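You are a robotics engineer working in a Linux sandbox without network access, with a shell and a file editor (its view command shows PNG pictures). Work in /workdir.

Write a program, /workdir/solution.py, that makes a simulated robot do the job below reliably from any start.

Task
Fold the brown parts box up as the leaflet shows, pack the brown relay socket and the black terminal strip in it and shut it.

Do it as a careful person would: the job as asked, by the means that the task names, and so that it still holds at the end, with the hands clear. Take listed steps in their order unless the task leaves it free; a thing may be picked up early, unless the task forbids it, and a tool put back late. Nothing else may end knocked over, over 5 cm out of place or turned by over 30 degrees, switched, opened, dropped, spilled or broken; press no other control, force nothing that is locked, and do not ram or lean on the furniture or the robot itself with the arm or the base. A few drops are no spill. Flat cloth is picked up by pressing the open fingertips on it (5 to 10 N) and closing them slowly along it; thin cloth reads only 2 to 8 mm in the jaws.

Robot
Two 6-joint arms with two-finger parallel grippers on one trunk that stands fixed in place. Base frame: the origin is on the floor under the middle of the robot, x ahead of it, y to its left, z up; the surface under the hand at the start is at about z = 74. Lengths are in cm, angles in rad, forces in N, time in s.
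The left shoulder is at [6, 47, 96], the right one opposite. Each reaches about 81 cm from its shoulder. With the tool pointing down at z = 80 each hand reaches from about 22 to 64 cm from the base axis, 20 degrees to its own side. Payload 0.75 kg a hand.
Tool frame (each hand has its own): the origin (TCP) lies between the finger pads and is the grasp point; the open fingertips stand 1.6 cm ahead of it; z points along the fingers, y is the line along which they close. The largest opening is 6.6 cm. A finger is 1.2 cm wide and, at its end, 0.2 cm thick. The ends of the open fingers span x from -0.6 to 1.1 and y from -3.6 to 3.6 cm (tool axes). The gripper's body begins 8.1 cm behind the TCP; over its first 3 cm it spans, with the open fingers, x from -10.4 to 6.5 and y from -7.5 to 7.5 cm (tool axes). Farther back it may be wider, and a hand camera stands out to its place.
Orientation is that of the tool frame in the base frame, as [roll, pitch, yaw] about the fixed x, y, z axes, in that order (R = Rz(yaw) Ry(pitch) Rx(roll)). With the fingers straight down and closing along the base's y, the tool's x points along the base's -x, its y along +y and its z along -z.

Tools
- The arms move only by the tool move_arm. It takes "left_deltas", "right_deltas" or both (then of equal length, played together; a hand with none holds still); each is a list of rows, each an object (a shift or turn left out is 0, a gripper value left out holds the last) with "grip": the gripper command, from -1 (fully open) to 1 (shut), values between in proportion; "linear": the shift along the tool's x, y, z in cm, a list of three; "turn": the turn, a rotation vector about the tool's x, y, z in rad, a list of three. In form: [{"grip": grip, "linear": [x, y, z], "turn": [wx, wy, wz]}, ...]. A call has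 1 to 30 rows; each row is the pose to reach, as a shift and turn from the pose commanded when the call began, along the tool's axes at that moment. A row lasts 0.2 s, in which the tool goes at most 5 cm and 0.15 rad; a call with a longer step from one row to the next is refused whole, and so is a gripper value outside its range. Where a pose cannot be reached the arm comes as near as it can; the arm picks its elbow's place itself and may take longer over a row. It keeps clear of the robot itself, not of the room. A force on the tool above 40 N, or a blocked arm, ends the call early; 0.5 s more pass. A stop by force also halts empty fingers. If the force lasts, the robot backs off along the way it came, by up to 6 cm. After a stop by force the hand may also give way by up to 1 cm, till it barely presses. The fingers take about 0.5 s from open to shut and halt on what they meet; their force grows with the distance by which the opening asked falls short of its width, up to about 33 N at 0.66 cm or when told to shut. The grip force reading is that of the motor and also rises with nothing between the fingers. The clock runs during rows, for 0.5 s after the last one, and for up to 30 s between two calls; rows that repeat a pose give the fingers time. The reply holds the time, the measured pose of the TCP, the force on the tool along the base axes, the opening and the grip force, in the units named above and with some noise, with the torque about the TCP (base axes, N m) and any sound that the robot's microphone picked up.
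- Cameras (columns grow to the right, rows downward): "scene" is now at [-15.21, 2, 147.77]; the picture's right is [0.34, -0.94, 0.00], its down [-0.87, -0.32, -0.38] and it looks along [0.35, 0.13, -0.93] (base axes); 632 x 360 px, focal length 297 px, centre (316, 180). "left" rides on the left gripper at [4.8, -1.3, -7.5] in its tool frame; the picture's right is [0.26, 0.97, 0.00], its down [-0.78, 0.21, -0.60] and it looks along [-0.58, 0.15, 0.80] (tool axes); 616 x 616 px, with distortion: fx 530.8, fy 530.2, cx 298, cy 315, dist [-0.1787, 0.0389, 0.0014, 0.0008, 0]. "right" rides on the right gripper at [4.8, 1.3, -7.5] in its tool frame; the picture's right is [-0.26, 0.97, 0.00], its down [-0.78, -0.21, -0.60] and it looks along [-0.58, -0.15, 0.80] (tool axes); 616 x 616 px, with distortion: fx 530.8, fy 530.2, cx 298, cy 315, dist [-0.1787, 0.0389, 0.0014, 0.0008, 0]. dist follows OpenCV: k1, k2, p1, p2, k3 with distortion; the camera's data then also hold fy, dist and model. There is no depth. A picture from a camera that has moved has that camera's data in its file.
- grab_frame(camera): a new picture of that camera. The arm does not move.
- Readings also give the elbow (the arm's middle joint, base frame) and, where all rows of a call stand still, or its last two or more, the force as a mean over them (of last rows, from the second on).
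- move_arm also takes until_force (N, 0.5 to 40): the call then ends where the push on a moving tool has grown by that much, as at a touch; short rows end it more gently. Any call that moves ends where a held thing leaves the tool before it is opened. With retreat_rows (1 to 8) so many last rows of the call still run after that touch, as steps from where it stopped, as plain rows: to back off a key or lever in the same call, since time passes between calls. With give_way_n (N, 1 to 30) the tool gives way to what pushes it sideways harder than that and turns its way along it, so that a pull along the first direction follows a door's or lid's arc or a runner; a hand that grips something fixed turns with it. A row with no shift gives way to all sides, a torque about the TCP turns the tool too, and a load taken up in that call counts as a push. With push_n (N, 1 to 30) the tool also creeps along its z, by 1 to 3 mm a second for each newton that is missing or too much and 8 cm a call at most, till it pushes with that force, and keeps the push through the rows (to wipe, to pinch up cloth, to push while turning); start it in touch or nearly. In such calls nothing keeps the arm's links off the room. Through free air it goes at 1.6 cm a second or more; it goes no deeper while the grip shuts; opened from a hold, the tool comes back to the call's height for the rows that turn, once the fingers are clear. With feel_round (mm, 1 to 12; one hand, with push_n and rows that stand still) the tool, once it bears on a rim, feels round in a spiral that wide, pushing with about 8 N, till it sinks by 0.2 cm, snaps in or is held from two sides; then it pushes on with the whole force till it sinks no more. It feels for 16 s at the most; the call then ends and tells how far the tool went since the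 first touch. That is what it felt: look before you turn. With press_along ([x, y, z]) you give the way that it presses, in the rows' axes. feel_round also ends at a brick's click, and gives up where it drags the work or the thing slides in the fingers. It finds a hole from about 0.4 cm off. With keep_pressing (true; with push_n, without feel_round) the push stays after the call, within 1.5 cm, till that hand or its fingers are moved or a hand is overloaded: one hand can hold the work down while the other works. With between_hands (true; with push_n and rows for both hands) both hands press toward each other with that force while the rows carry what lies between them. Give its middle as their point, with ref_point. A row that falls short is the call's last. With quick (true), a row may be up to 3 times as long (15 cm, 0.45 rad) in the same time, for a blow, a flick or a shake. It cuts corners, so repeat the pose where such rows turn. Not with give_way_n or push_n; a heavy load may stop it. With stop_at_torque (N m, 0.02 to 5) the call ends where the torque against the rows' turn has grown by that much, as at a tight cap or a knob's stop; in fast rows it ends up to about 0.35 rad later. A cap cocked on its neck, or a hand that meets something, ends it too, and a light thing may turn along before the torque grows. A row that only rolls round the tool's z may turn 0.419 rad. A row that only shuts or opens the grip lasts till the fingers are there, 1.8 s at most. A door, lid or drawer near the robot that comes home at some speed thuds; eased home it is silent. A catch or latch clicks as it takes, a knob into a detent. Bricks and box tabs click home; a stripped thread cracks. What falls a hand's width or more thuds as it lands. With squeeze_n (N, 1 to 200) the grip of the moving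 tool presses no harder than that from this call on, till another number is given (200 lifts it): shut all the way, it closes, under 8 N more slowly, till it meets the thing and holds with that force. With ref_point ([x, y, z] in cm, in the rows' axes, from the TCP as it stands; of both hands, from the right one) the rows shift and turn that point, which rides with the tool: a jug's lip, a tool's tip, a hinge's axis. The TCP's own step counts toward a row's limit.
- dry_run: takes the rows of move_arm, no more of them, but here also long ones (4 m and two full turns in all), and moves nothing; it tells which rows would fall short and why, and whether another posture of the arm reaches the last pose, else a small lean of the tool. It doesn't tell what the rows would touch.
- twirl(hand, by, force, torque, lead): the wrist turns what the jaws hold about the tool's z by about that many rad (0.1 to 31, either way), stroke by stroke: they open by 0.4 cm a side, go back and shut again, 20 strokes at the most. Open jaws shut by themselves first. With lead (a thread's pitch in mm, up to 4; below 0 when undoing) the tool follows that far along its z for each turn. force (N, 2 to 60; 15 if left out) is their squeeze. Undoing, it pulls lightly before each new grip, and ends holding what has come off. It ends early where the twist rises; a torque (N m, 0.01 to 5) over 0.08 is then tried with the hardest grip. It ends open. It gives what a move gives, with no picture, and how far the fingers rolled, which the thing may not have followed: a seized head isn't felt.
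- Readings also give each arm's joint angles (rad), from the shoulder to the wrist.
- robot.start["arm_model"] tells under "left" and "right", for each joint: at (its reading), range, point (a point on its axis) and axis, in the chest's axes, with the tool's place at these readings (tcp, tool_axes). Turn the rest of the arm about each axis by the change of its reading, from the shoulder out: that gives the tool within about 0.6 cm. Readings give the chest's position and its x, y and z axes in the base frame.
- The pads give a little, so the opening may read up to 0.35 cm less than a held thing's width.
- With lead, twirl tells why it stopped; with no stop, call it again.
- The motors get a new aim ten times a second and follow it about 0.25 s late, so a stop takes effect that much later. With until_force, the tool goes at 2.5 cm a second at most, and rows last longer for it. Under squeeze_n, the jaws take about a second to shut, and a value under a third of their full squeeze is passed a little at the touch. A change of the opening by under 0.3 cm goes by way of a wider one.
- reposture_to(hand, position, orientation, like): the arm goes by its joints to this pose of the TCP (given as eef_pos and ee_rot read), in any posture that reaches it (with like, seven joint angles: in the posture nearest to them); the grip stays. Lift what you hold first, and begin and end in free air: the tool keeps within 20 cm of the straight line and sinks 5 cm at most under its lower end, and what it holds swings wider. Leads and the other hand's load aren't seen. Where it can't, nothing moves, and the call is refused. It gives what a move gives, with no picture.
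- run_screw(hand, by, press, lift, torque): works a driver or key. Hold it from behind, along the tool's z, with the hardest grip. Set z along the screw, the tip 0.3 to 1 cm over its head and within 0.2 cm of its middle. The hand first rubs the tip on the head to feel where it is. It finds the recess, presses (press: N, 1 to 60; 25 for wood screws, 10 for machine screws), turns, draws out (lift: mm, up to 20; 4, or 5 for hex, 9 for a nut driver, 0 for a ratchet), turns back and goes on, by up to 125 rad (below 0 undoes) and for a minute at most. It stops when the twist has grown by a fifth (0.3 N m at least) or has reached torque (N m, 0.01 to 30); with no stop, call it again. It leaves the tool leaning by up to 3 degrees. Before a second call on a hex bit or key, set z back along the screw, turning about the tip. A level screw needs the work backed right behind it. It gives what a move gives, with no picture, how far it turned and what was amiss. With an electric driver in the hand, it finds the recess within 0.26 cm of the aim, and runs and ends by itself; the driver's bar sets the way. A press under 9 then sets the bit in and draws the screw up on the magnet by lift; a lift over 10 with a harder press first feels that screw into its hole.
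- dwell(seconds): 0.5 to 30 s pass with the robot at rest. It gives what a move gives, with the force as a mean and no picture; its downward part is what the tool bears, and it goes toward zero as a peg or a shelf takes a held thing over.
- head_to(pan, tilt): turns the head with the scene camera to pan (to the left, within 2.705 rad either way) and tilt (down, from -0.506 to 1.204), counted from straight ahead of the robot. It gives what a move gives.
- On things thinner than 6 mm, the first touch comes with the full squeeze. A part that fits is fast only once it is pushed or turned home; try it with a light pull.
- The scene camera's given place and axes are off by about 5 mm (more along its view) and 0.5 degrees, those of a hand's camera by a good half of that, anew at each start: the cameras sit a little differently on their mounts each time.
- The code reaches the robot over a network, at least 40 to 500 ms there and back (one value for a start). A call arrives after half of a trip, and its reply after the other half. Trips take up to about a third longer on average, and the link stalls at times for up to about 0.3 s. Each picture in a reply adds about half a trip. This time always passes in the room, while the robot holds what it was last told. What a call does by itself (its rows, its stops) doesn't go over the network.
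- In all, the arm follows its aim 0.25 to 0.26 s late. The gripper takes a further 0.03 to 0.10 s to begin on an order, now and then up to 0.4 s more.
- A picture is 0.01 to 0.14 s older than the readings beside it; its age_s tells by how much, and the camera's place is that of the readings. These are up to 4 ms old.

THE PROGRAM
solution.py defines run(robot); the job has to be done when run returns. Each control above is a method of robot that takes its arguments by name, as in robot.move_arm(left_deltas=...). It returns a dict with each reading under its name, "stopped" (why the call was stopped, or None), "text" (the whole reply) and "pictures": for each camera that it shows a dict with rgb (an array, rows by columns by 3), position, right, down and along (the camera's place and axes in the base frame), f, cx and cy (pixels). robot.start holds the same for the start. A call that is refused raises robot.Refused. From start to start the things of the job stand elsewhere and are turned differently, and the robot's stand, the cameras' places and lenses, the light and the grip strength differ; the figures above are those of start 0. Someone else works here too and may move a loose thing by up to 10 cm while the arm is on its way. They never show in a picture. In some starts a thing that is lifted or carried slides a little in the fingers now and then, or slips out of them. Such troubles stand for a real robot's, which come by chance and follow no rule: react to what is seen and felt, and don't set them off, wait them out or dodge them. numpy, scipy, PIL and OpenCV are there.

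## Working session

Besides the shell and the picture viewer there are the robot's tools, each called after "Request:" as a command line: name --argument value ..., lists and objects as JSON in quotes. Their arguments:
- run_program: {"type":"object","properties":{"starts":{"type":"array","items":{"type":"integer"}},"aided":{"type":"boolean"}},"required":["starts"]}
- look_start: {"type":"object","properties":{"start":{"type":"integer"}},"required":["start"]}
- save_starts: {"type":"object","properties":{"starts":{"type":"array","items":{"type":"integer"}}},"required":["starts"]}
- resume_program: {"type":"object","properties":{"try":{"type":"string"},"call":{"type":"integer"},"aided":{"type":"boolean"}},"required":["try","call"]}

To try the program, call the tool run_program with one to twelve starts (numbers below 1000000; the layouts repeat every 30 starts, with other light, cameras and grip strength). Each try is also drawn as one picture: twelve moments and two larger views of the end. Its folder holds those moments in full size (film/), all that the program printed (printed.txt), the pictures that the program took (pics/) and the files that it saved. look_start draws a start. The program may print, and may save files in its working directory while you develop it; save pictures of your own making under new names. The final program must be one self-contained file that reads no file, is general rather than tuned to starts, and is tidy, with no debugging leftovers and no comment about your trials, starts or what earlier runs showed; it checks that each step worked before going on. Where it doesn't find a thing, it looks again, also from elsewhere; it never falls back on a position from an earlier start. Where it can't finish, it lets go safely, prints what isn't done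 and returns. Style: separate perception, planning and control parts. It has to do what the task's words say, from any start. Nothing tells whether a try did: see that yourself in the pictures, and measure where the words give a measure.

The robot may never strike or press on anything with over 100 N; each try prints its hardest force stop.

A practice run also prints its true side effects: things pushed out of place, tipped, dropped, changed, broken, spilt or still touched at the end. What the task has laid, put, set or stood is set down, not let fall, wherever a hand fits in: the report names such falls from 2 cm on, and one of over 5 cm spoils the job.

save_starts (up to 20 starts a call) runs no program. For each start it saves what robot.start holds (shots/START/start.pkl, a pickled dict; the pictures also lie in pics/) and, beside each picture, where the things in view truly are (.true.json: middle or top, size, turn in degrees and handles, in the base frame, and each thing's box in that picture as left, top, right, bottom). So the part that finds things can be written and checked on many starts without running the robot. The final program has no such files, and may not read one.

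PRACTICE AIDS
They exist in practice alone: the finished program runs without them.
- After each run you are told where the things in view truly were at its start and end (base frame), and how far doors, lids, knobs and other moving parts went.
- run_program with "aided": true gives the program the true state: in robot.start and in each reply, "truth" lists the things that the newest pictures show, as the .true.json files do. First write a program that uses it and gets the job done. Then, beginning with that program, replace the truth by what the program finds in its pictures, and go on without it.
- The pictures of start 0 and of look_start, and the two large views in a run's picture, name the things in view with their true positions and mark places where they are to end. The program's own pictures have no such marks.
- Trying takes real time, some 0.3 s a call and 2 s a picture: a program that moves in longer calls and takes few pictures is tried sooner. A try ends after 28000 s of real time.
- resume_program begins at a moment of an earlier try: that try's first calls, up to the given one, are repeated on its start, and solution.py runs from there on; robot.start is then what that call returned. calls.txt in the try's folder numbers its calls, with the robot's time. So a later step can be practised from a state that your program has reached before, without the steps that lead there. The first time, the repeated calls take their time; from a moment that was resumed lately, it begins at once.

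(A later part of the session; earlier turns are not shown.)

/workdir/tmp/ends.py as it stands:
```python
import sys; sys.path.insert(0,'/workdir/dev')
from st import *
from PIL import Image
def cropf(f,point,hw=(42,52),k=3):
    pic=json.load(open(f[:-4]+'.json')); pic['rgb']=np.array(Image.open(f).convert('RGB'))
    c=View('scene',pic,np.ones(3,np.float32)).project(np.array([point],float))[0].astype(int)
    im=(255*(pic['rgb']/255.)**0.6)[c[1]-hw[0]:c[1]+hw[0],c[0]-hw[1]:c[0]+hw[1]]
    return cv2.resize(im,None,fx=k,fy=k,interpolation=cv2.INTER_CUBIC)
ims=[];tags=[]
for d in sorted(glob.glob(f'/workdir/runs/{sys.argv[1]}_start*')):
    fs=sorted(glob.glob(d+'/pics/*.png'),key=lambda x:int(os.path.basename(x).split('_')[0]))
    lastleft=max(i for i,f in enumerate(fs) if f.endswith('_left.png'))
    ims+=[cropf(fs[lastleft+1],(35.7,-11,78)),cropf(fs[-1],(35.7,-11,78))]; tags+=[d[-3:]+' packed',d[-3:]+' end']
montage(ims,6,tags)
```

View /workdir/runs/067_start106/film.png

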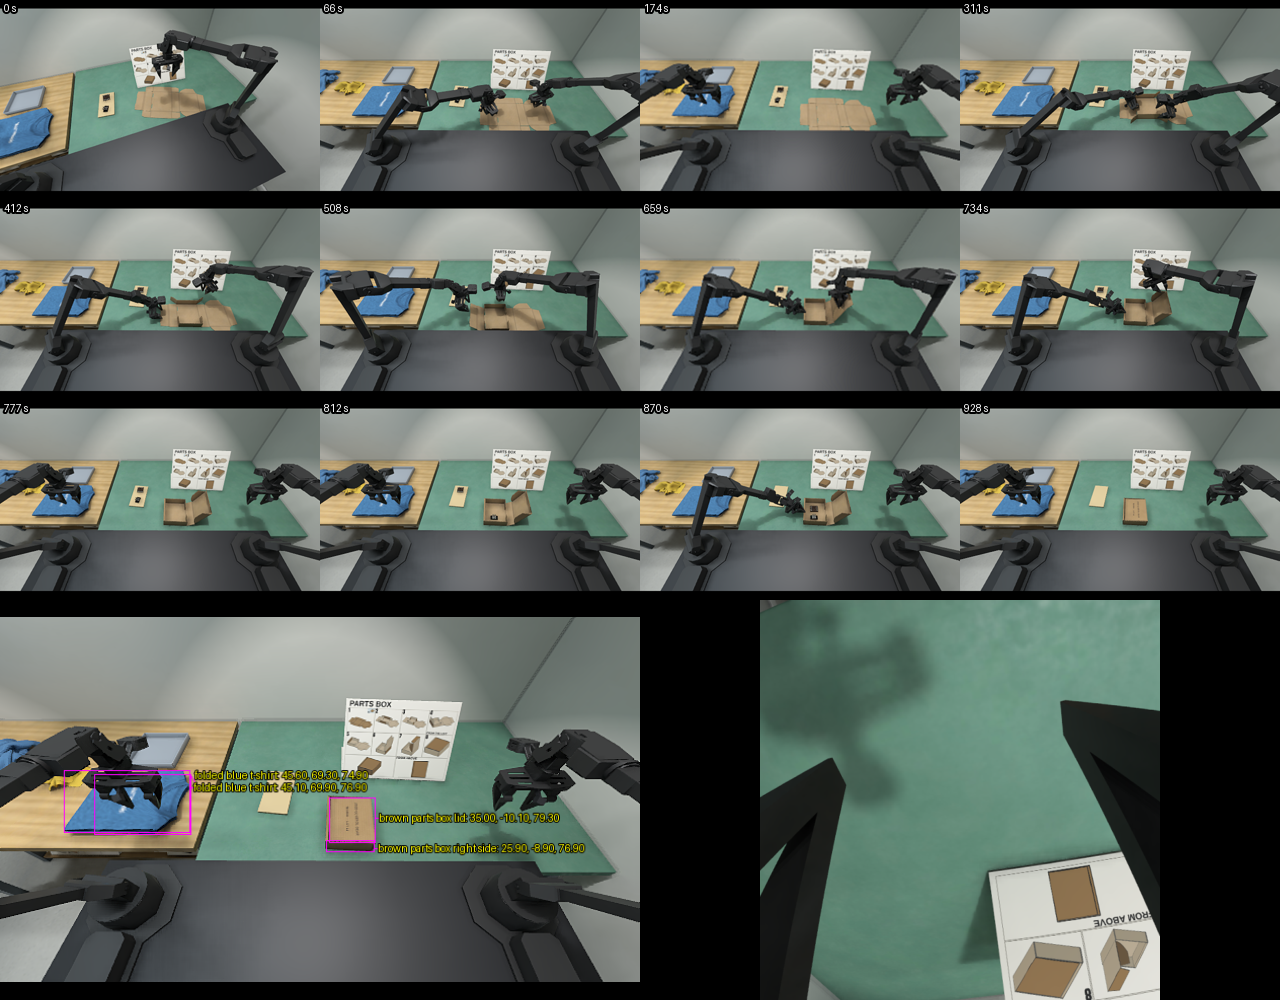

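View /workdir/tmp/s.png

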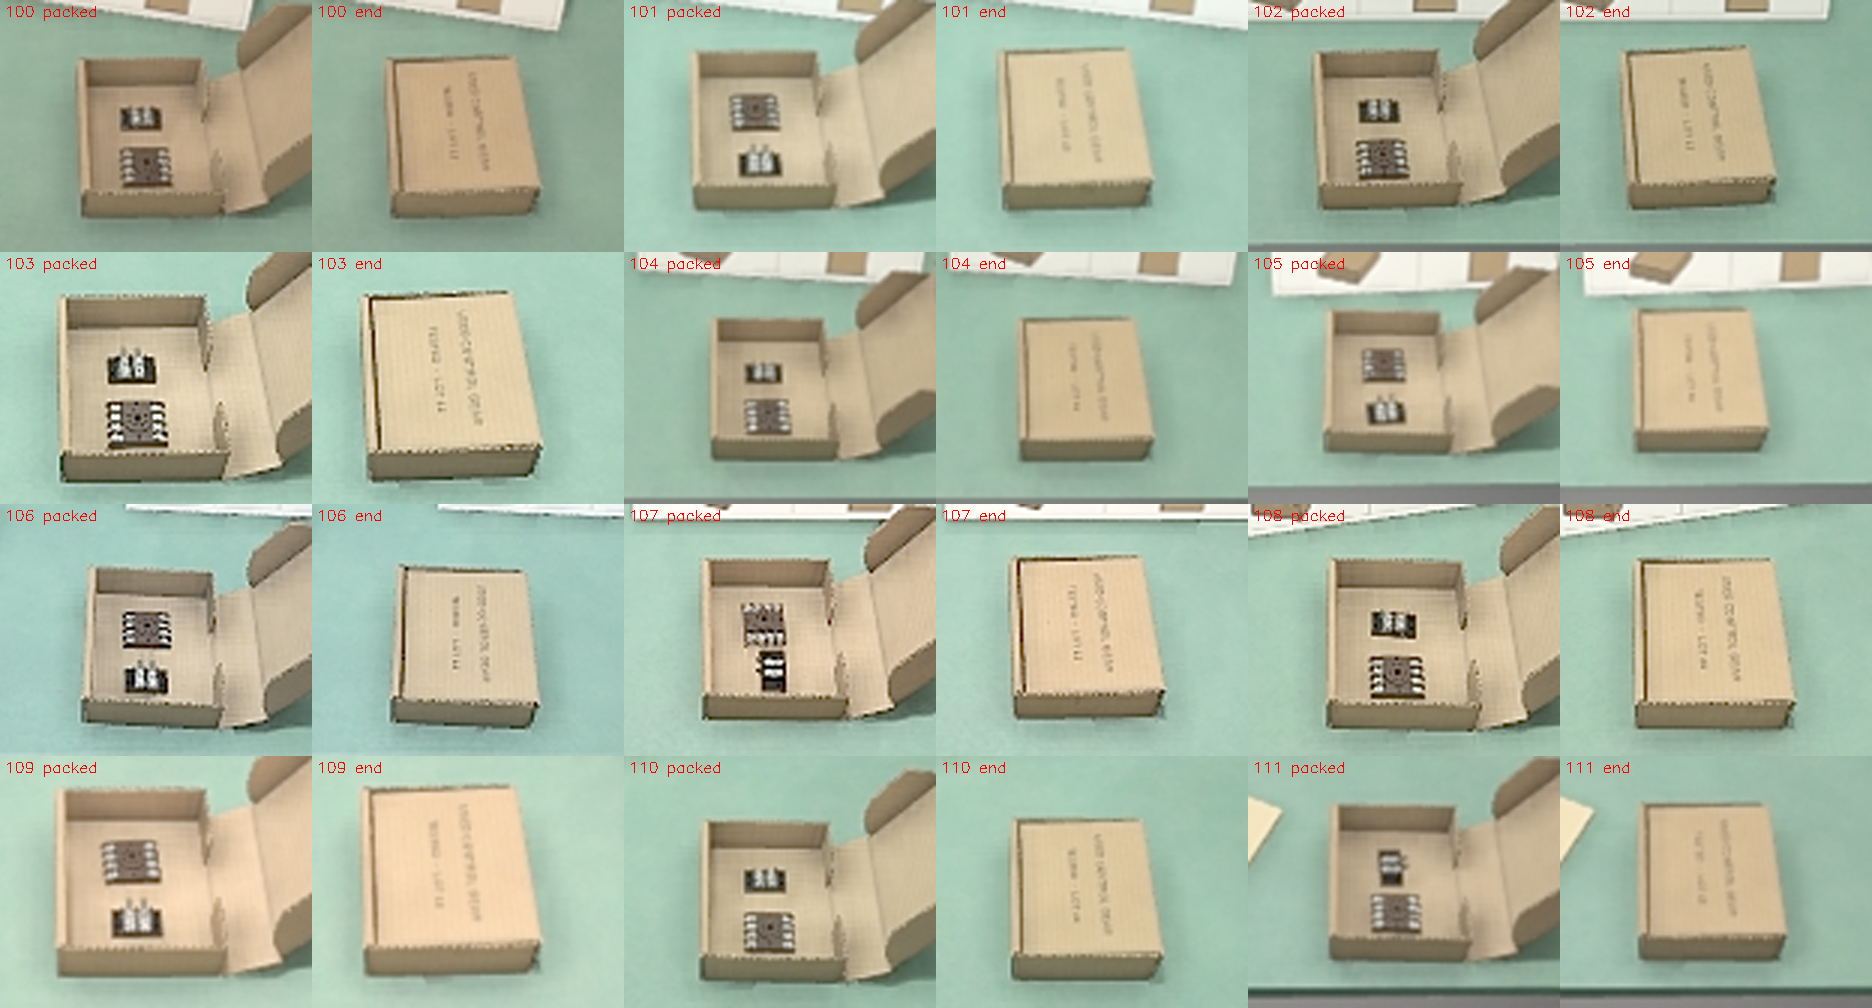

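Request:
run_program --starts '[112,113,114,115,116,117,118,119,120,121,122,123]' --aided false

```text
start 112: the program ran to its end; ended at 849 s after 414 calls; force stops 0; side effects: none; picture: runs/068_start112/film.png
truly, at the start (base frame, cm): brown parts box middle [30.9, 0.2, 74.1], turned -175.0 degrees; brown relay socket middle [39.3, 27.1, 75.9], turned 92.0 degrees; brown parts box inside top [30.9, 0.0, 74.3], turned -175.0 degrees; black terminal strip middle [49.7, 26.2, 75.9], turned 167.0 degrees; order board middle [44.8, 26.8, 74.5], turned 87.0 degrees; brown parts box back wall middle [31.8, -10.2, 74.1], turned to -0.0 degrees (shut 90.0, open 0.0); brown parts box right back ear middle [19.9, -11.0, 74.1], turned to 0.0 degrees (shut 90.0, open 0.0); brown parts box front wall middle [30.1, 10.6, 74.1], turned to -0.0 degrees (shut 90.0, open 0.0); brown parts box left side middle [42.8, 1.2, 74.1], turned to -0.0 degrees (shut 90.0, open 0.0); brown parts box left back ear middle [43.6, -9.0, 74.1], turned to 0.0 degrees (shut 90.0, open 0.0); brown parts box lid middle [32.6, -20.0, 74.1], turned to 0.0 degrees (shut 90.0, open 0.0); brown parts box wall top middle [29.8, 13.7, 74.1], turned to -0.0 degrees (shut 90.0, open 0.0); brown parts box inner wall middle [29.6, 16.7, 74.1], turned to -0.0 degrees (shut 90.0, open 0.0); brown parts box left front ear middle [41.9, 11.4, 74.1], turned to -0.0 degrees (shut 90.0, open 0.0); brown parts box right lid wing middle [21.8, -21.3, 74.1], turned to 0.0 degrees (shut 90.0, open 0.0); brown parts box left lid wing middle [43.4, -19.5, 74.1], turned to 0.0 degrees (shut 90.0, open 0.0)
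truly, at the end (base frame, cm): black terminal strip middle [39.1, -9.3, 75.2], turned 89.0 degrees; order board middle [44.8, 26.8, 74.5], turned 87.0 degrees; brown parts box back wall middle [36.0, -17.5, 76.9], turned to 87.9 degrees (shut 90.0, open 0.0); brown parts box lid middle [35.9, -10.4, 79.3], turned to 94.7 degrees (shut 90.0, open 0.0); brown parts box right side middle [26.7, -9.8, 76.9], turned to 89.9 degrees (shut 90.0, open 0.0)
truly, parts that move: brown parts box back wall turns from 90 (shut) to 0 (open) degrees: -0 at the start, -1.2 to 90.5 on the way, 87.9 at the end; brown parts box right back ear turns from 90 (shut) to 0 (open) degrees: 0 at the start, -63 to 152.2 on the way, 89.5 at the end; brown parts box front wall turns from 90 (shut) to 0 (open) degrees: -0 at the start, -1.5 to 90.5 on the way, 89.5 at the end; brown parts box left side turns from 90 (shut) to 0 (open) degrees: -0 at the start, -0 to 158.6 on the way, 89.8 at the end; brown parts box left back ear turns from 90 (shut) to 0 (open) degrees: 0 at the start, -65.5 to 152.5 on the way, 89.5 at the end; brown parts box lid turns from 90 (shut) to 0 (open) degrees: 0 at the start, -0.5 to 94.8 on the way, 94.7 at the end; brown parts box wall top turns from 90 (shut) to 0 (open) degrees: -0 at the start, -0.2 to 97.5 on the way, 94.1 at the end; brown parts box inner wall turns from 90 (shut) to 0 (open) degrees: -0 at the start, -0 to 109.3 on the way, 85.5 at the end
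raising a side: it has sprung flat again
The box is folded, packed and shut.

start 113: the program ran to its end; ended at 742 s after 374 calls; force stops 0; side effects: none; picture: runs/068_start113/film.png
truly, at the start (base frame, cm): brown parts box middle [44.6, -9.8, 74.1], turned 147.0 degrees; brown relay socket middle [36.9, 18.2, 75.9], turned -174.0 degrees; brown parts box inside top [44.5, -9.9, 74.3], turned 147.0 degrees; black terminal strip middle [37.0, 28.7, 75.9], turned -99.0 degrees; order board middle [36.8, 23.7, 74.5], turned -179.0 degrees; brown parts box right back ear middle [29.0, -11.9, 74.1], turned to 0.0 degrees (shut 90.0, open 0.0); brown parts box right side middle [34.6, -3.3, 74.1], turned to -0.0 degrees (shut 90.0, open 0.0); brown parts box right lid wing middle [24.3, -21.3, 74.1], turned to 0.0 degrees (shut 90.0, open 0.0); brown parts box back wall middle [38.9, -18.5, 74.1], turned to -0.0 degrees (shut 90.0, open 0.0); brown parts box right front ear middle [40.1, 5.3, 74.1], turned to -0.0 degrees (shut 90.0, open 0.0); brown parts box lid middle [33.5, -26.9, 74.1], turned to 0.0 degrees (shut 90.0, open 0.0); brown parts box inner wall middle [53.6, 4.1, 74.1], turned to -0.0 degrees (shut 90.0, open 0.0); brown parts box wall top middle [51.9, 1.6, 74.1], turned to -0.0 degrees (shut 90.0, open 0.0); brown parts box front wall middle [50.2, -1.0, 74.1], turned to -0.0 degrees (shut 90.0, open 0.0); brown parts box lid flap middle [28.4, -34.8, 74.1], turned to 0.0 degrees (shut 90.0, open 0.0); brown parts box left back ear middle [49.0, -24.9, 74.1], turned to 0.0 degrees (shut 90.0, open 0.0)
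truly, at the end (base frame, cm): brown parts box middle [35.8, -8.4, 74.1], turned 179.0 degrees; black terminal strip middle [39.1, -8.3, 75.2], turned -91.0 degrees; order board middle [36.8, 23.7, 74.5], turned -179.0 degrees; brown parts box right back ear middle [29.4, -15.6, 76.9], turned to 89.5 degrees (shut 90.0, open 0.0); brown parts box left back ear middle [41.9, -15.8, 76.9], turned to 89.5 degrees (shut 90.0, open 0.0); brown parts box lid middle [35.7, -9.1, 79.3], turned to 94.7 degrees (shut 90.0, open 0.0); brown parts box right lid wing middle [27.1, -8.7, 77.2], turned to 91.4 degrees (shut 90.0, open 0.0); brown parts box right side middle [26.6, -8.2, 76.9], turned to 90.0 degrees (shut 90.0, open 0.0)
truly, parts that move: brown parts box right back ear turns from 90 (shut) to 0 (open) degrees: 0 at the start, -33 to 151.2 on the way, 89.5 at the end; brown parts box right side turns from 90 (shut) to 0 (open) degrees: -0 at the start, -0 to 158 on the way, 90 at the end; brown parts box right lid wing turns from 90 (shut) to 0 (open) degrees: 0 at the start, 0 to 154 on the way, 91.4 at the end; brown parts box back wall turns from 90 (shut) to 0 (open) degrees: -0 at the start, -0.4 to 90.5 on the way, 87.9 at the end; brown parts box right front ear turns from 90 (shut) to 0 (open) degrees: -0 at the start, -68.8 to 150.2 on the way, 89.6 at the end; brown parts box lid turns from 90 (shut) to 0 (open) degrees: 0 at the start, -0.5 to 94.8 on the way, 94.7 at the end; brown parts box inner wall turns from 90 (shut) to 0 (open) degrees: -0 at the start, -0 to 99.7 on the way, 85.3 at the end; brown parts box wall top turns from 90 (shut) to 0 (open) degrees: -0 at the start, -0.4 to 97.8 on the way, 94.2 at the end
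The box is folded, packed and shut.

start 114: the program ran to its end; ended at 784 s after 353 calls; force stops 0; side effects: none; picture: runs/068_start114/film.png
truly, at the start (base frame, cm): brown parts box middle [39.2, -4.7, 74.1], turned -178.0 degrees; brown relay socket middle [46.5, 21.1, 75.9], turned 173.0 degrees; brown parts box inside top [39.2, -4.9, 74.3], turned -178.0 degrees; black terminal strip middle [49.0, 31.2, 75.9], turned -112.0 degrees; order board middle [47.7, 26.4, 74.5], turned 168.0 degrees; brown parts box inner wall middle [38.6, 11.8, 74.1], turned to -0.0 degrees (shut 90.0, open 0.0); brown parts box wall top middle [38.8, 8.8, 74.1], turned to -0.0 degrees (shut 90.0, open 0.0); brown parts box front wall middle [38.9, 5.7, 74.1], turned to -0.0 degrees (shut 90.0, open 0.0); brown parts box right side middle [27.3, -5.2, 74.1], turned to -0.0 degrees (shut 90.0, open 0.0); brown parts box left front ear middle [50.8, 6.0, 74.1], turned to -0.0 degrees (shut 90.0, open 0.0); brown parts box right front ear middle [27.0, 5.1, 74.1], turned to -0.0 degrees (shut 90.0, open 0.0); brown parts box right back ear middle [27.7, -15.4, 74.1], turned to 0.0 degrees (shut 90.0, open 0.0); brown parts box back wall middle [39.6, -15.2, 74.1], turned to -0.0 degrees (shut 90.0, open 0.0); brown parts box right lid wing middle [29.2, -25.8, 74.1], turned to 0.0 degrees (shut 90.0, open 0.0); brown parts box left side middle [51.1, -4.3, 74.1], turned to -0.0 degrees (shut 90.0, open 0.0); brown parts box lid middle [40.0, -25.0, 74.1], turned to 0.0 degrees (shut 90.0, open 0.0)
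truly, at the end (base frame, cm): black terminal strip middle [38.4, -9.1, 75.2], turned 179.0 degrees; order board middle [47.7, 26.4, 74.5], turned 168.0 degrees; brown parts box back wall middle [35.0, -17.2, 76.9], turned to 87.8 degrees (shut 90.0, open 0.0); brown parts box lid middle [35.2, -10.2, 79.3], turned to 94.6 degrees (shut 90.0, open 0.0); brown parts box right side middle [26.1, -9.2, 76.9], turned to 90.3 degrees (shut 90.0, open 0.0)
truly, parts that move: brown parts box inner wall turns from 90 (shut) to 0 (open) degrees: -0 at the start, -0 to 110 on the way, 85.2 at the end; brown parts box wall top turns from 90 (shut) to 0 (open) degrees: -0 at the start, -0.2 to 97.7 on the way, 94.1 at the end; brown parts box front wall turns from 90 (shut) to 0 (open) degrees: -0 at the start, -1.8 to 90.7 on the way, 89.5 at the end; brown parts box right side turns from 90 (shut) to 0 (open) degrees: -0 at the start, -0 to 157.8 on the way, 90.3 at the end; brown parts box left front ear turns from 90 (shut) to 0 (open) degrees: -0 at the start, -71.1 to 155.7 on the way, 89.6 at the end; brown parts box right front ear turns from 90 (shut) to 0 (open) degrees: -0 at the start, -68.4 to 148.4 on the way, 89.6 at the end; brown parts box right back ear turns from 90 (shut) to 0 (open) degrees: 0 at the start, -62.2 to 150.2 on the way, 89.5 at the end; brown parts box back wall turns from 90 (shut) to 0 (open) degrees: -0 at the start, -1.7 to 90.5 on the way, 87.8 at the end
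The box is folded, packed and shut.

start 115: the program ran to its end; ended at 878 s after 405 calls; force stops 0; side effects: none; picture: runs/068_start115/film.png
truly, at the start (base frame, cm): brown parts box middle [40.4, -15.7, 74.1], turned -154.0 degrees; brown relay socket middle [41.4, 28.2, 75.9], turned -75.0 degrees; brown parts box inside top [40.5, -15.9, 74.3], turned -154.0 degrees; black terminal strip middle [31.1, 26.7, 75.9], turned 0.0 degrees; brown parts box right front ear middle [25.2, -11.8, 74.1], turned to -0.0 degrees (shut 90.0, open 0.0); order board middle [36.0, 27.3, 74.5], turned -80.0 degrees; brown parts box wall top middle [34.4, -3.6, 74.1], turned to -0.0 degrees (shut 90.0, open 0.0); brown parts box front wall middle [35.7, -6.4, 74.1], turned to -0.0 degrees (shut 90.0, open 0.0); brown parts box inner wall middle [33.0, -0.9, 74.1], turned to -0.0 degrees (shut 90.0, open 0.0); brown parts box right side middle [29.7, -21.0, 74.1], turned to -0.0 degrees (shut 90.0, open 0.0); brown parts box left front ear middle [46.5, -1.2, 74.1], turned to -0.0 degrees (shut 90.0, open 0.0); brown parts box right back ear middle [34.3, -30.2, 74.1], turned to 0.0 degrees (shut 90.0, open 0.0); brown parts box left side middle [51.0, -10.4, 74.1], turned to -0.0 degrees (shut 90.0, open 0.0); brown parts box back wall middle [45.0, -25.1, 74.1], turned to -0.0 degrees (shut 90.0, open 0.0); brown parts box left back ear middle [55.6, -19.6, 74.1], turned to 0.0 degrees (shut 90.0, open 0.0)
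truly, at the end (base frame, cm): brown relay socket middle [39.4, -8.5, 75.2], turned 179.0 degrees; order board middle [36.0, 27.3, 74.5], turned -80.0 degrees; brown parts box lid middle [35.8, -10.0, 79.3], turned to 94.7 degrees (shut 90.0, open 0.0); brown parts box right side middle [26.7, -9.3, 76.9], turned to 89.9 degrees (shut 90.0, open 0.0)
truly, parts that move: brown parts box right front ear turns from 90 (shut) to 0 (open) degrees: -0 at the start, -69.7 to 147.9 on the way, 89.6 at the end; brown parts box wall top turns from 90 (shut) to 0 (open) degrees: -0 at the start, -0.1 to 97.6 on the way, 94.5 at the end; brown parts box front wall turns from 90 (shut) to 0 (open) degrees: -0 at the start, -1.4 to 90.5 on the way, 89.5 at the end; brown parts box inner wall turns from 90 (shut) to 0 (open) degrees: -0 at the start, -0 to 109.8 on the way, 84.9 at the end; brown parts box right side turns from 90 (shut) to 0 (open) degrees: -0 at the start, -0 to 158.3 on the way, 89.9 at the end; brown parts box left front ear turns from 90 (shut) to 0 (open) degrees: -0 at the start, -72.5 to 151.6 on the way, 89.6 at the end; brown parts box right back ear turns from 90 (shut) to 0 (open) degrees: 0 at the start, -65.1 to 151.1 on the way, 89.5 at the end; brown parts box left side turns from 90 (shut) to 0 (open) degrees: -0 at the start, -0 to 159.2 on the way, 89.8 at the end
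raising a side: it has sprung flat again
The box is folded, packed and shut.

start 116: the program ran to its end; ended at 854 s after 447 calls; force stops 0; side effects: none; picture: runs/068_start116/film.png
truly, at the start (base frame, cm): brown parts box middle [44.0, -20.6, 74.1], turned 170.0 degrees; brown relay socket middle [57.8, 24.1, 75.9], turned 55.0 degrees; brown parts box inside top [44.0, -20.7, 74.3], turned 170.0 degrees; black terminal strip middle [65.7, 17.2, 75.9], turned 130.0 degrees; brown parts box right side middle [32.3, -18.5, 74.1], turned to -0.0 degrees (shut 90.0, open 0.0); brown parts box right front ear middle [34.1, -8.4, 74.1], turned to -0.0 degrees (shut 90.0, open 0.0); brown parts box front wall middle [45.8, -10.3, 74.1], turned to -0.0 degrees (shut 90.0, open 0.0); brown parts box wall top middle [46.4, -7.2, 74.1], turned to -0.0 degrees (shut 90.0, open 0.0); brown parts box right back ear middle [30.5, -28.6, 74.1], turned to 0.0 degrees (shut 90.0, open 0.0); brown parts box back wall middle [42.2, -30.8, 74.1], turned to -0.0 degrees (shut 90.0, open 0.0); brown parts box inner wall middle [46.9, -4.2, 74.1], turned to -0.0 degrees (shut 90.0, open 0.0); brown parts box left side middle [55.8, -22.6, 74.1], turned to -0.0 degrees (shut 90.0, open 0.0); brown parts box left front ear middle [57.5, -12.5, 74.1], turned to -0.0 degrees (shut 90.0, open 0.0); brown parts box left back ear middle [54.0, -32.7, 74.1], turned to 0.0 degrees (shut 90.0, open 0.0); folded blue t-shirt middle [50.1, 74.9, 76.9], turned -179.0 degrees; brown parts box right lid wing middle [29.8, -39.0, 74.1], turned to 0.0 degrees (shut 90.0, open 0.0)
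truly, at the end (base frame, cm): black terminal strip middle [39.8, -8.6, 75.2], turned 93.0 degrees; brown parts box lid middle [36.7, -9.2, 79.3], turned to 94.8 degrees (shut 90.0, open 0.0); brown parts box right side middle [27.5, -9.0, 76.9], turned to 89.9 degrees (shut 90.0, open 0.0); folded blue t-shirt middle [50.1, 74.9, 76.9], turned -179.0 degrees
truly, parts that move: brown parts box right side turns from 90 (shut) to 0 (open) degrees: -0 at the start, -0 to 158.6 on the way, 89.9 at the end; brown parts box right front ear turns from 90 (shut) to 0 (open) degrees: -0 at the start, -70.8 to 148.3 on the way, 89.6 at the end; brown parts box front wall turns from 90 (shut) to 0 (open) degrees: -0 at the start, -0.1 to 90.5 on the way, 89.5 at the end; brown parts box wall top turns from 90 (shut) to 0 (open) degrees: -0 at the start, -0.5 to 97.1 on the way, 94.8 at the end; brown parts box right back ear turns from 90 (shut) to 0 (open) degrees: 0 at the start, -65.7 to 150.5 on the way, 89.5 at the end; brown parts box back wall turns from 90 (shut) to 0 (open) degrees: -0 at the start, -1.1 to 90.5 on the way, 87.9 at the end; brown parts box inner wall turns from 90 (shut) to 0 (open) degrees: -0 at the start, -0.3 to 109.6 on the way, 84.4 at the end; brown parts box left side turns from 90 (shut) to 0 (open) degrees: -0 at the start, -0 to 159.6 on the way, 89.8 at the end
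lining the blank up: a move ended early: out of reach
raising a side: it has sprung flat again
raising a side: it has sprung flat again
folding a wing: the right hand cannot reach
The box is folded, packed and shut.

start 117: the program ran to its end; ended at 875 s after 376 calls; force stops 0; side effects: none; picture: runs/068_start117/film.png
truly, at the start (base frame, cm): brown parts box middle [38.6, -10.6, 74.1], turned -180.0 degrees; brown relay socket middle [45.4, 19.1, 75.9], turned 100.0 degrees; brown parts box inside top [38.6, -10.8, 74.3], turned -180.0 degrees; black terminal strip middle [55.9, 19.8, 75.9], turned 175.0 degrees; brown parts box right side middle [26.6, -10.7, 74.1], turned to -0.0 degrees (shut 90.0, open 0.0); brown parts box back wall middle [38.6, -21.0, 74.1], turned to -0.0 degrees (shut 90.0, open 0.0); brown parts box right back ear middle [26.7, -21.0, 74.1], turned to 0.0 degrees (shut 90.0, open 0.0); brown parts box front wall middle [38.5, -0.2, 74.1], turned to -0.0 degrees (shut 90.0, open 0.0); brown parts box right front ear middle [26.6, -0.5, 74.1], turned to -0.0 degrees (shut 90.0, open 0.0); brown parts box wall top middle [38.5, 2.9, 74.1], turned to -0.0 degrees (shut 90.0, open 0.0); brown parts box left side middle [50.5, -10.5, 74.1], turned to -0.0 degrees (shut 90.0, open 0.0); brown parts box inner wall middle [38.4, 5.9, 74.1], turned to -0.0 degrees (shut 90.0, open 0.0); brown parts box lid middle [38.7, -30.9, 74.1], turned to 0.0 degrees (shut 90.0, open 0.0); brown parts box left back ear middle [50.5, -20.8, 74.1], turned to 0.0 degrees (shut 90.0, open 0.0); brown parts box right lid wing middle [27.9, -31.4, 74.1], turned to 0.0 degrees (shut 90.0, open 0.0); brown parts box left front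 ear middle [50.4, -0.3, 74.1], turned to -0.0 degrees (shut 90.0, open 0.0)
truly, at the end (base frame, cm): black terminal strip middle [38.9, -9.3, 75.2], turned 87.0 degrees; brown parts box back wall middle [35.7, -17.2, 76.9], turned to 87.9 degrees (shut 90.0, open 0.0); brown parts box lid middle [35.8, -10.2, 79.3], turned to 94.7 degrees (shut 90.0, open 0.0); order board middle [50.9, 19.6, 74.5], turned 95.0 degrees; brown parts box right side middle [26.6, -9.3, 76.9], turned to 90.0 degrees (shut 90.0, open 0.0)
truly, parts that move: brown parts box right side turns from 90 (shut) to 0 (open) degrees: -0 at the start, -0 to 158 on the way, 90 at the end; brown parts box back wall turns from 90 (shut) to 0 (open) degrees: -0 at the start, -1.6 to 90.5 on the way, 87.9 at the end; brown parts box right back ear turns from 90 (shut) to 0 (open) degrees: 0 at the start, -62.9 to 150.8 on the way, 89.6 at the end; brown parts box front wall turns from 90 (shut) to 0 (open) degrees: -0 at the start, -0.4 to 90.5 on the way, 89.5 at the end; brown parts box right front ear turns from 90 (shut) to 0 (open) degrees: -0 at the start, -68.9 to 149.7 on the way, 89.6 at the end; brown parts box wall top turns from 90 (shut) to 0 (open) degrees: -0 at the start, -0.2 to 97.4 on the way, 91.5 at the end; brown parts box left side turns from 90 (shut) to 0 (open) degrees: -0 at the start, -0 to 159.1 on the way, 89.7 at the end; brown parts box inner wall turns from 90 (shut) to 0 (open) degrees: -0 at the start, -0 to 109.9 on the way, 87.8 at the end
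raising a side: it has sprung flat again
The box is folded, packed and shut.

start 118: the program ran to its end; ended at 783 s after 391 calls; force stops 0; side effects: none; picture: runs/068_start118/film.png
truly, at the start (base frame, cm): brown parts box middle [34.7, -8.0, 74.1], turned -175.0 degrees; brown relay socket middle [46.1, 22.7, 75.9], turned 79.0 degrees; brown parts box inside top [34.8, -8.2, 74.3], turned -175.0 degrees; black terminal strip middle [56.1, 19.6, 75.9], turned 154.0 degrees; brown parts box right side middle [22.9, -9.1, 74.1], turned to -0.0 degrees (shut 90.0, open 0.0); brown parts box right front ear middle [21.9, 1.1, 74.1], turned to -0.0 degrees (shut 90.0, open 0.0); brown parts box front wall middle [33.8, 2.4, 74.1], turned to -0.0 degrees (shut 90.0, open 0.0); brown parts box inner wall middle [33.2, 8.5, 74.1], turned to -0.0 degrees (shut 90.0, open 0.0); brown parts box wall top middle [33.5, 5.4, 74.1], turned to -0.0 degrees (shut 90.0, open 0.0); brown parts box right back ear middle [23.9, -19.4, 74.1], turned to 0.0 degrees (shut 90.0, open 0.0); brown parts box back wall middle [35.7, -18.4, 74.1], turned to -0.0 degrees (shut 90.0, open 0.0); brown parts box left side middle [46.6, -6.9, 74.1], turned to -0.0 degrees (shut 90.0, open 0.0); brown parts box left front ear middle [45.6, 3.3, 74.1], turned to -0.0 degrees (shut 90.0, open 0.0); order board middle [51.4, 21.2, 74.5], turned 74.0 degrees; brown parts box left back ear middle [47.6, -17.1, 74.1], turned to 0.0 degrees (shut 90.0, open 0.0); brown parts box right lid wing middle [26.0, -29.6, 74.1], turned to 0.0 degrees (shut 90.0, open 0.0)
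truly, at the end (base frame, cm): black terminal strip middle [39.6, -8.9, 75.2], turned 87.0 degrees; order board middle [51.4, 21.3, 74.5], turned 75.0 degrees; brown parts box lid middle [35.9, -9.7, 79.3], turned to 94.8 degrees (shut 90.0, open 0.0); brown parts box right side middle [26.8, -8.6, 76.9], turned to 89.9 degrees (shut 90.0, open 0.0)
truly, parts that move: brown parts box right side turns from 90 (shut) to 0 (open) degrees: -0 at the start, -0 to 157.8 on the way, 89.9 at the end; brown parts box right front ear turns from 90 (shut) to 0 (open) degrees: -0 at the start, -68.2 to 150.2 on the way, 90 at the end; brown parts box front wall turns from 90 (shut) to 0 (open) degrees: -0 at the start, -0.5 to 90.5 on the way, 89.5 at the end; brown parts box inner wall turns from 90 (shut) to 0 (open) degrees: -0 at the start, -0 to 109.7 on the way, 85.3 at the end; brown parts box wall top turns from 90 (shut) to 0 (open) degrees: -0 at the start, -0.2 to 97.6 on the way, 94.1 at the end; brown parts box right back ear turns from 90 (shut) to 0 (open) degrees: 0 at the start, -35 to 149.3 on the way, 89.5 at the end; brown parts box back wall turns from 90 (shut) to 0 (open) degrees: -0 at the start, -1.2 to 90.4 on the way, 87.9 at the end; brown parts box left side turns from 90 (shut) to 0 (open) degrees: -0 at the start, -0 to 158.9 on the way, 89.8 at the end
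raising a side: it has sprung flat again
The box is folded, packed and shut.

start 119: the program ran to its end; ended at 776 s after 382 calls; force stops 0; side effects: none; picture: runs/068_start119/film.png
truly, at the start (base frame, cm): brown parts box middle [34.0, -24.5, 74.1], turned -172.0 degrees; brown relay socket middle [32.3, 18.5, 75.9], turned 37.0 degrees; brown parts box inside top [34.0, -24.6, 74.3], turned -172.0 degrees; black terminal strip middle [37.7, 9.5, 75.9], turned 112.0 degrees; order board middle [35.3, 13.8, 74.5], turned 32.0 degrees; brown parts box inner wall middle [31.7, -8.1, 74.1], turned to -0.0 degrees (shut 90.0, open 0.0); brown parts box wall top middle [32.1, -11.1, 74.1], turned to -0.0 degrees (shut 90.0, open 0.0); brown parts box front wall middle [32.5, -14.2, 74.1], turned to -0.0 degrees (shut 90.0, open 0.0); brown parts box left front ear middle [44.3, -12.7, 74.1], turned to -0.0 degrees (shut 90.0, open 0.0); brown parts box right front ear middle [20.8, -16.0, 74.1], turned to -0.0 degrees (shut 90.0, open 0.0); brown parts box left side middle [45.8, -22.8, 74.1], turned to -0.0 degrees (shut 90.0, open 0.0); brown parts box back wall middle [35.4, -34.8, 74.1], turned to -0.0 degrees (shut 90.0, open 0.0); brown parts box right side middle [22.2, -26.1, 74.1], turned to -0.0 degrees (shut 90.0, open 0.0); brown parts box left back ear middle [47.2, -33.0, 74.1], turned to 0.0 degrees (shut 90.0, open 0.0); brown parts box right back ear middle [23.6, -36.3, 74.1], turned to 0.0 degrees (shut 90.0, open 0.0); box leaflet middle [64.5, -29.5, 87.3], turned -101.0 degrees
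truly, at the end (base frame, cm): brown parts box middle [36.1, -9.0, 74.1], turned -179.0 degrees; brown relay socket middle [39.5, -8.6, 75.2], turned 2.0 degrees; folded blue t-shirt middle [40.1, 69.9, 76.9], turned -179.0 degrees; folded blue t-shirt middle [40.6, 69.3, 74.9], turned 179.0 degrees; order board middle [35.3, 13.8, 74.5], turned 32.0 degrees; brown parts box left back ear middle [42.5, -16.2, 76.9], turned to 89.5 degrees (shut 90.0, open 0.0); brown parts box lid middle [36.1, -9.7, 79.3], turned to 94.8 degrees (shut 90.0, open 0.0); brown parts box right side middle [26.9, -9.2, 76.9], turned to 89.9 degrees (shut 90.0, open 0.0)
truly, parts that move: brown parts box inner wall turns from 90 (shut) to 0 (open) degrees: -0 at the start, -0 to 109.9 on the way, 84.9 at the end; brown parts box wall top turns from 90 (shut) to 0 (open) degrees: -0 at the start, -0.2 to 97.5 on the way, 94.3 at the end; brown parts box front wall turns from 90 (shut) to 0 (open) degrees: -0 at the start, -1.3 to 90.5 on the way, 89.5 at the end; brown parts box left front ear turns from 90 (shut) to 0 (open) degrees: -0 at the start, -69.8 to 155.6 on the way, 89.6 at the end; brown parts box right front ear turns from 90 (shut) to 0 (open) degrees: -0 at the start, -68.1 to 149 on the way, 89.6 at the end; brown parts box left side turns from 90 (shut) to 0 (open) degrees: -0 at the start, -0 to 158.3 on the way, 89.8 at the end; brown parts box back wall turns from 90 (shut) to 0 (open) degrees: -0 at the start, -0.7 to 90.5 on the way, 87.9 at the end; brown parts box right side turns from 90 (shut) to 0 (open) degrees: -0 at the start, -0 to 157.8 on the way, 89.9 at the end
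raising a side: it has sprung flat again
The box is folded, packed and shut.

start 120: the program ran to its end; ended at 866 s after 446 calls; force stops 0; side effects: none; picture: runs/068_start120/film.png
truly, at the start (base frame, cm): brown parts box middle [29.7, -1.3, 74.1], turned 155.0 degrees; brown relay socket middle [28.6, 37.4, 75.9], turned 48.0 degrees; brown parts box inside top [29.6, -1.5, 74.3], turned 155.0 degrees; black terminal strip middle [35.5, 29.6, 75.9], turned 123.0 degrees; brown parts box front wall middle [34.1, 8.1, 74.1], turned to -0.0 degrees (shut 90.0, open 0.0); brown parts box right side middle [18.9, 3.7, 74.1], turned to -0.0 degrees (shut 90.0, open 0.0); brown parts box wall top middle [35.4, 10.9, 74.1], turned to -0.0 degrees (shut 90.0, open 0.0); brown parts box back wall middle [25.3, -10.8, 74.1], turned to -0.0 degrees (shut 90.0, open 0.0); brown parts box right front ear middle [23.2, 13.0, 74.1], turned to -0.0 degrees (shut 90.0, open 0.0); brown parts box left side middle [40.5, -6.4, 74.1], turned to -0.0 degrees (shut 90.0, open 0.0); brown parts box inner wall middle [36.7, 13.7, 74.1], turned to -0.0 degrees (shut 90.0, open 0.0); brown parts box left front ear middle [44.8, 2.9, 74.1], turned to -0.0 degrees (shut 90.0, open 0.0); order board middle [32.3, 33.4, 74.5], turned 43.0 degrees; brown parts box left back ear middle [36.1, -15.7, 74.1], turned to 0.0 degrees (shut 90.0, open 0.0); brown parts box lid middle [21.1, -19.8, 74.1], turned to -0.0 degrees (shut 90.0, open 0.0); brown parts box left lid wing middle [30.7, -24.6, 74.1], turned to 0.0 degrees (shut 90.0, open 0.0)
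truly, at the end (base frame, cm): brown relay socket middle [39.7, -8.7, 75.2], turned 1.0 degrees; order board middle [32.3, 33.3, 74.5], turned 43.0 degrees; brown parts box lid middle [36.1, -9.7, 79.3], turned to 94.8 degrees (shut 90.0, open 0.0); brown parts box right side middle [27.0, -8.8, 76.9], turned to 89.9 degrees (shut 90.0, open 0.0)
truly, parts that move: brown parts box front wall turns from 90 (shut) to 0 (open) degrees: -0 at the start, -1.4 to 90.7 on the way, 89.5 at the end; brown parts box right side turns from 90 (shut) to 0 (open) degrees: -0 at the start, -0 to 158.6 on the way, 89.9 at the end; brown parts box wall top turns from 90 (shut) to 0 (open) degrees: -0 at the start, -0.2 to 97.5 on the way, 94.6 at the end; brown parts box back wall turns from 90 (shut) to 0 (open) degrees: -0 at the start, -1.2 to 90.5 on the way, 87.9 at the end; brown parts box right front ear turns from 90 (shut) to 0 (open) degrees: -0 at the start, -70.9 to 148 on the way, 89.6 at the end; brown parts box left side turns from 90 (shut) to 0 (open) degrees: -0 at the start, -0 to 159 on the way, 89.8 at the end; brown parts box inner wall turns from 90 (shut) to 0 (open) degrees: -0 at the start, -0 to 109.6 on the way, 85 at the end; brown parts box left front ear turns from 90 (shut) to 0 (open) degrees: -0 at the start, -72 to 153 on the way, 89.6 at the end
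raising a side: it has sprung flat again
raising a side: it has sprung flat again
raising a side: it has sprung flat again
The box is folded, packed and shut.

start 121: the program ran to its end; ended at 889 s after 390 calls; force stops 0; side effects: none; picture: runs/068_start121/film.png
truly, at the start (base frame, cm): brown parts box middle [38.9, -10.0, 74.1], turned 167.0 degrees; brown relay socket middle [40.9, 26.0, 75.9], turned -75.0 degrees; brown parts box inside top [38.9, -10.2, 74.3], turned 167.0 degrees; black terminal strip middle [30.6, 24.5, 75.9], turned 0.0 degrees; order board middle [35.5, 25.1, 74.5], turned -80.0 degrees; brown parts box inner wall middle [42.6, 6.1, 74.1], turned to -0.0 degrees (shut 90.0, open 0.0); brown parts box right side middle [27.3, -7.3, 74.1], turned to -0.0 degrees (shut 90.0, open 0.0); brown parts box right front ear middle [29.6, 2.6, 74.1], turned to -0.0 degrees (shut 90.0, open 0.0); brown parts box wall top middle [41.9, 3.1, 74.1], turned to -0.0 degrees (shut 90.0, open 0.0); brown parts box right back ear middle [25.0, -17.3, 74.1], turned to 0.0 degrees (shut 90.0, open 0.0); brown parts box front wall middle [41.3, 0.1, 74.1], turned to -0.0 degrees (shut 90.0, open 0.0); brown parts box back wall middle [36.5, -20.2, 74.1], turned to -0.0 degrees (shut 90.0, open 0.0); brown parts box right lid wing middle [23.7, -27.7, 74.1], turned to 0.0 degrees (shut 90.0, open 0.0); brown parts box left side middle [50.5, -12.7, 74.1], turned to -0.0 degrees (shut 90.0, open 0.0); brown parts box left front ear middle [52.8, -2.7, 74.1], turned to -0.0 degrees (shut 90.0, open 0.0); brown parts box lid middle [34.3, -29.8, 74.1], turned to 0.0 degrees (shut 90.0, open 0.0)
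truly, at the end (base frame, cm): brown relay socket middle [38.8, -8.8, 75.2], turned -179.0 degrees; order board middle [35.5, 25.1, 74.5], turned -80.0 degrees; brown parts box lid middle [35.6, -9.9, 79.3], turned to 94.6 degrees (shut 90.0, open 0.0); folded blue t-shirt middle [40.2, 79.9, 76.9], turned -179.0 degrees; brown parts box right side middle [26.5, -8.8, 76.9], turned to 90.1 degrees (shut 90.0, open 0.0)
truly, parts that move: brown parts box inner wall turns from 90 (shut) to 0 (open) degrees: -0 at the start, -0 to 109.8 on the way, 85.6 at the end; brown parts box right side turns from 90 (shut) to 0 (open) degrees: -0 at the start, -0 to 160.1 on the way, 90.1 at the end; brown parts box right front ear turns from 90 (shut) to 0 (open) degrees: -0 at the start, -75.5 to 147.2 on the way, 90 at the end; brown parts box wall top turns from 90 (shut) to 0 (open) degrees: -0 at the start, -0.2 to 96.8 on the way, 93.7 at the end; brown parts box right back ear turns from 90 (shut) to 0 (open) degrees: 0 at the start, -37.3 to 155.6 on the way, 89.5 at the end; brown parts box front wall turns from 90 (shut) to 0 (open) degrees: -0 at the start, -0.2 to 90.7 on the way, 89.5 at the end; brown parts box back wall turns from 90 (shut) to 0 (open) degrees: -0 at the start, -1 to 90.5 on the way, 87.9 at the end; brown parts box right lid wing turns from 90 (shut) to 0 (open) degrees: 0 at the start, 0 to 153.9 on the way, 91.5 at the end
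raising a side: it has sprung flat again
The box is folded, packed and shut.

start 122: the program ran to its end; ended at 755 s after 356 calls; force stops 0; side effects: none; picture: runs/068_start122/film.png
truly, at the start (base frame, cm): brown parts box middle [34.6, -11.5, 74.1], turned 168.0 degrees; brown relay socket middle [36.7, 15.9, 75.9], turned 139.0 degrees; brown parts box inside top [34.5, -11.7, 74.3], turned 168.0 degrees; black terminal strip middle [44.5, 22.9, 75.9], turned -146.0 degrees; order board middle [40.7, 19.7, 74.5], turned 134.0 degrees; brown parts box back wall middle [32.4, -21.7, 74.1], turned to -0.0 degrees (shut 90.0, open 0.0); brown parts box inner wall middle [38.0, 4.7, 74.1], turned to -0.0 degrees (shut 90.0, open 0.0); brown parts box right side middle [22.9, -9.0, 74.1], turned to -0.0 degrees (shut 90.0, open 0.0); brown parts box wall top middle [37.4, 1.7, 74.1], turned to -0.0 degrees (shut 90.0, open 0.0); brown parts box front wall middle [36.7, -1.3, 74.1], turned to -0.0 degrees (shut 90.0, open 0.0); brown parts box right back ear middle [20.8, -19.1, 74.1], turned to 0.0 degrees (shut 90.0, open 0.0); brown parts box left side middle [46.2, -14.0, 74.1], turned to -0.0 degrees (shut 90.0, open 0.0); brown parts box right front ear middle [25.1, 1.0, 74.1], turned to -0.0 degrees (shut 90.0, open 0.0); brown parts box left back ear middle [44.1, -24.0, 74.1], turned to 0.0 degrees (shut 90.0, open 0.0); brown parts box lid middle [30.3, -31.4, 74.1], turned to 0.0 degrees (shut 90.0, open 0.0); brown parts box left front ear middle [48.3, -4.0, 74.1], turned to -0.0 degrees (shut 90.0, open 0.0)
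truly, at the end (base frame, cm): black terminal strip middle [38.3, -9.2, 75.2], turned 88.0 degrees; order board middle [40.7, 19.7, 74.5], turned 134.0 degrees; brown parts box lid middle [35.0, -10.3, 79.3], turned to 94.7 degrees (shut 90.0, open 0.0); brown parts box right side middle [25.9, -9.5, 76.9], turned to 90.1 degrees (shut 90.0, open 0.0); folded blue t-shirt middle [40.2, 79.9, 76.9], turned -179.0 degrees
truly, parts that move: brown parts box back wall turns from 90 (shut) to 0 (open) degrees: -0 at the start, -1.6 to 90.5 on the way, 87.9 at the end; brown parts box inner wall turns from 90 (shut) to 0 (open) degrees: -0 at the start, -0 to 109.8 on the way, 88.9 at the end; brown parts box right side turns from 90 (shut) to 0 (open) degrees: -0 at the start, -0 to 158.5 on the way, 90.1 at the end; brown parts box wall top turns from 90 (shut) to 0 (open) degrees: -0 at the start, -0.1 to 97 on the way, 91.5 at the end; brown parts box front wall turns from 90 (shut) to 0 (open) degrees: -0 at the start, -1 to 90.5 on the way, 89.5 at the end; brown parts box right back ear turns from 90 (shut) to 0 (open) degrees: 0 at the start, -64.3 to 152.7 on the way, 89.5 at the end; brown parts box left side turns from 90 (shut) to 0 (open) degrees: -0 at the start, -0 to 158.8 on the way, 89.7 at the end; brown parts box right front ear turns from 90 (shut) to 0 (open) degrees: -0 at the start, -70.5 to 147.9 on the way, 89.6 at the end
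The box is folded, packed and shut.

start 123: the program ran to its end; ended at 802 s after 386 calls; force stops 0; side effects: none; picture: runs/068_start123/film.png
truly, at the start (base frame, cm): brown parts box middle [34.2, -14.2, 74.1], turned -167.0 degrees; brown relay socket middle [31.9, 18.7, 75.9], turned 102.0 degrees; brown parts box inside top [34.3, -14.4, 74.3], turned -167.0 degrees; black terminal strip middle [42.3, 19.8, 75.9], turned 177.0 degrees; brown parts box front wall middle [31.8, -4.1, 74.1], turned to -0.0 degrees (shut 90.0, open 0.0); brown parts box right side middle [22.6, -17.0, 74.1], turned to -0.0 degrees (shut 90.0, open 0.0); brown parts box back wall middle [36.6, -24.4, 74.1], turned to -0.0 degrees (shut 90.0, open 0.0); brown parts box wall top middle [31.1, -1.1, 74.1], turned to -0.0 degrees (shut 90.0, open 0.0); brown parts box left side middle [45.8, -11.5, 74.1], turned to -0.0 degrees (shut 90.0, open 0.0); brown parts box right front ear middle [20.3, -7.0, 74.1], turned to -0.0 degrees (shut 90.0, open 0.0); order board middle [37.3, 19.5, 74.5], turned 97.0 degrees; brown parts box inner wall middle [30.4, 1.9, 74.1], turned to -0.0 degrees (shut 90.0, open 0.0); brown parts box left front ear middle [43.4, -1.5, 74.1], turned to -0.0 degrees (shut 90.0, open 0.0); brown parts box right back ear middle [25.0, -27.0, 74.1], turned to 0.0 degrees (shut 90.0, open 0.0); brown parts box left back ear middle [48.2, -21.5, 74.1], turned to 0.0 degrees (shut 90.0, open 0.0); brown parts box lid middle [38.9, -34.0, 74.1], turned to 0.0 degrees (shut 90.0, open 0.0)
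truly, at the end (base frame, cm): black terminal strip middle [38.7, -8.5, 75.2], turned 90.0 degrees; order board middle [37.3, 19.5, 74.5], turned 97.0 degrees; brown parts box lid middle [35.3, -9.7, 79.3], turned to 94.8 degrees (shut 90.0, open 0.0); folded blue t-shirt middle [40.2, 79.9, 76.9], turned -179.0 degrees; brown parts box right side middle [26.1, -8.8, 76.9], turned to 90.3 degrees (shut 90.0, open 0.0)
truly, parts that move: brown parts box front wall turns from 90 (shut) to 0 (open) degrees: -0 at the start, -0.9 to 90.7 on the way, 89.5 at the end; brown parts box right side turns from 90 (shut) to 0 (open) degrees: -0 at the start, -0 to 158.1 on the way, 90.3 at the end; brown parts box back wall turns from 90 (shut) to 0 (open) degrees: -0 at the start, -0.9 to 90.5 on the way, 87.9 at the end; brown parts box wall top turns from 90 (shut) to 0 (open) degrees: -0 at the start, -0.1 to 97.5 on the way, 94.5 at the end; brown parts box left side turns from 90 (shut) to 0 (open) degrees: -0 at the start, -0 to 159 on the way, 89.8 at the end; brown parts box right front ear turns from 90 (shut) to 0 (open) degrees: -0 at the start, -69.3 to 147.4 on the way, 89.6 at the end; brown parts box inner wall turns from 90 (shut) to 0 (open) degrees: -0 at the start, -0 to 109.6 on the way, 84.8 at the end; brown parts box left front ear turns from 90 (shut) to 0 (open) degrees: -0 at the start, -72 to 150.6 on the way, 89.6 at the end
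raising a side: it has sprung flat again
The box is folded, packed and shut.
```

```bash
cd /workdir && python3 tmp/ends.py 068; for r in 067_start102 068_start116; do echo $r; awk '{d=$2-p; p=$2; printf "%s:%s(%.0f) ", $1, substr($4,1,4), d}' runs/$r/calls.txt | cut -c1-6000 | grep -o ".\{200\}dwel(2[56]).\{260\}"; done
```

```text
067_start102
(1) 253:move(2) 254:move(1) 255:move(2) 256:move(4) 257:grab(0) 258:move(1) 259:move(2) 260:move(7) 261:move(1) 262:dwel(7) 263:move(3) 264:grab(0) 265:move(7) 266:move(1) 267:move(1) 268:move(6) 269:dwel(26) 270:move(2) 271:move(2) 272:move(1) 273:grab(0) 274:grab(0) 275:move(3) 276:move(2) 277:move(3) 278:move(1) 279:move(2) 280:move(4) 281:grab(0) 282:move(5) 283:grab(0) 284:move(2) 285:move(1) 286:move(2) 287:move(4) 288:move(1) 289:move(1) 290:move(1) 291:mov
068_start116
(1) 319:move(2) 320:move(4) 321:grab(0) 322:move(1) 323:move(1) 324:move(1) 325:move(2) 326:move(7) 327:move(1) 328:dwel(7) 329:move(3) 330:grab(0) 331:move(7) 332:move(1) 333:move(1) 334:move(6) 335:dwel(26) 336:move(2) 337:move(2) 338:move(1) 339:grab(0) 340:grab(0) 341:move(2) 342:move(1) 343:move(3) 344:move(1) 345:move(2) 346:move(4) 347:grab(0) 348:move(5) 349:grab(0) 350:move(1) 351:move(1) 352:move(2) 353:move(1) 354:move(4) 355:move(1) 356:move(1) 357:mov
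```

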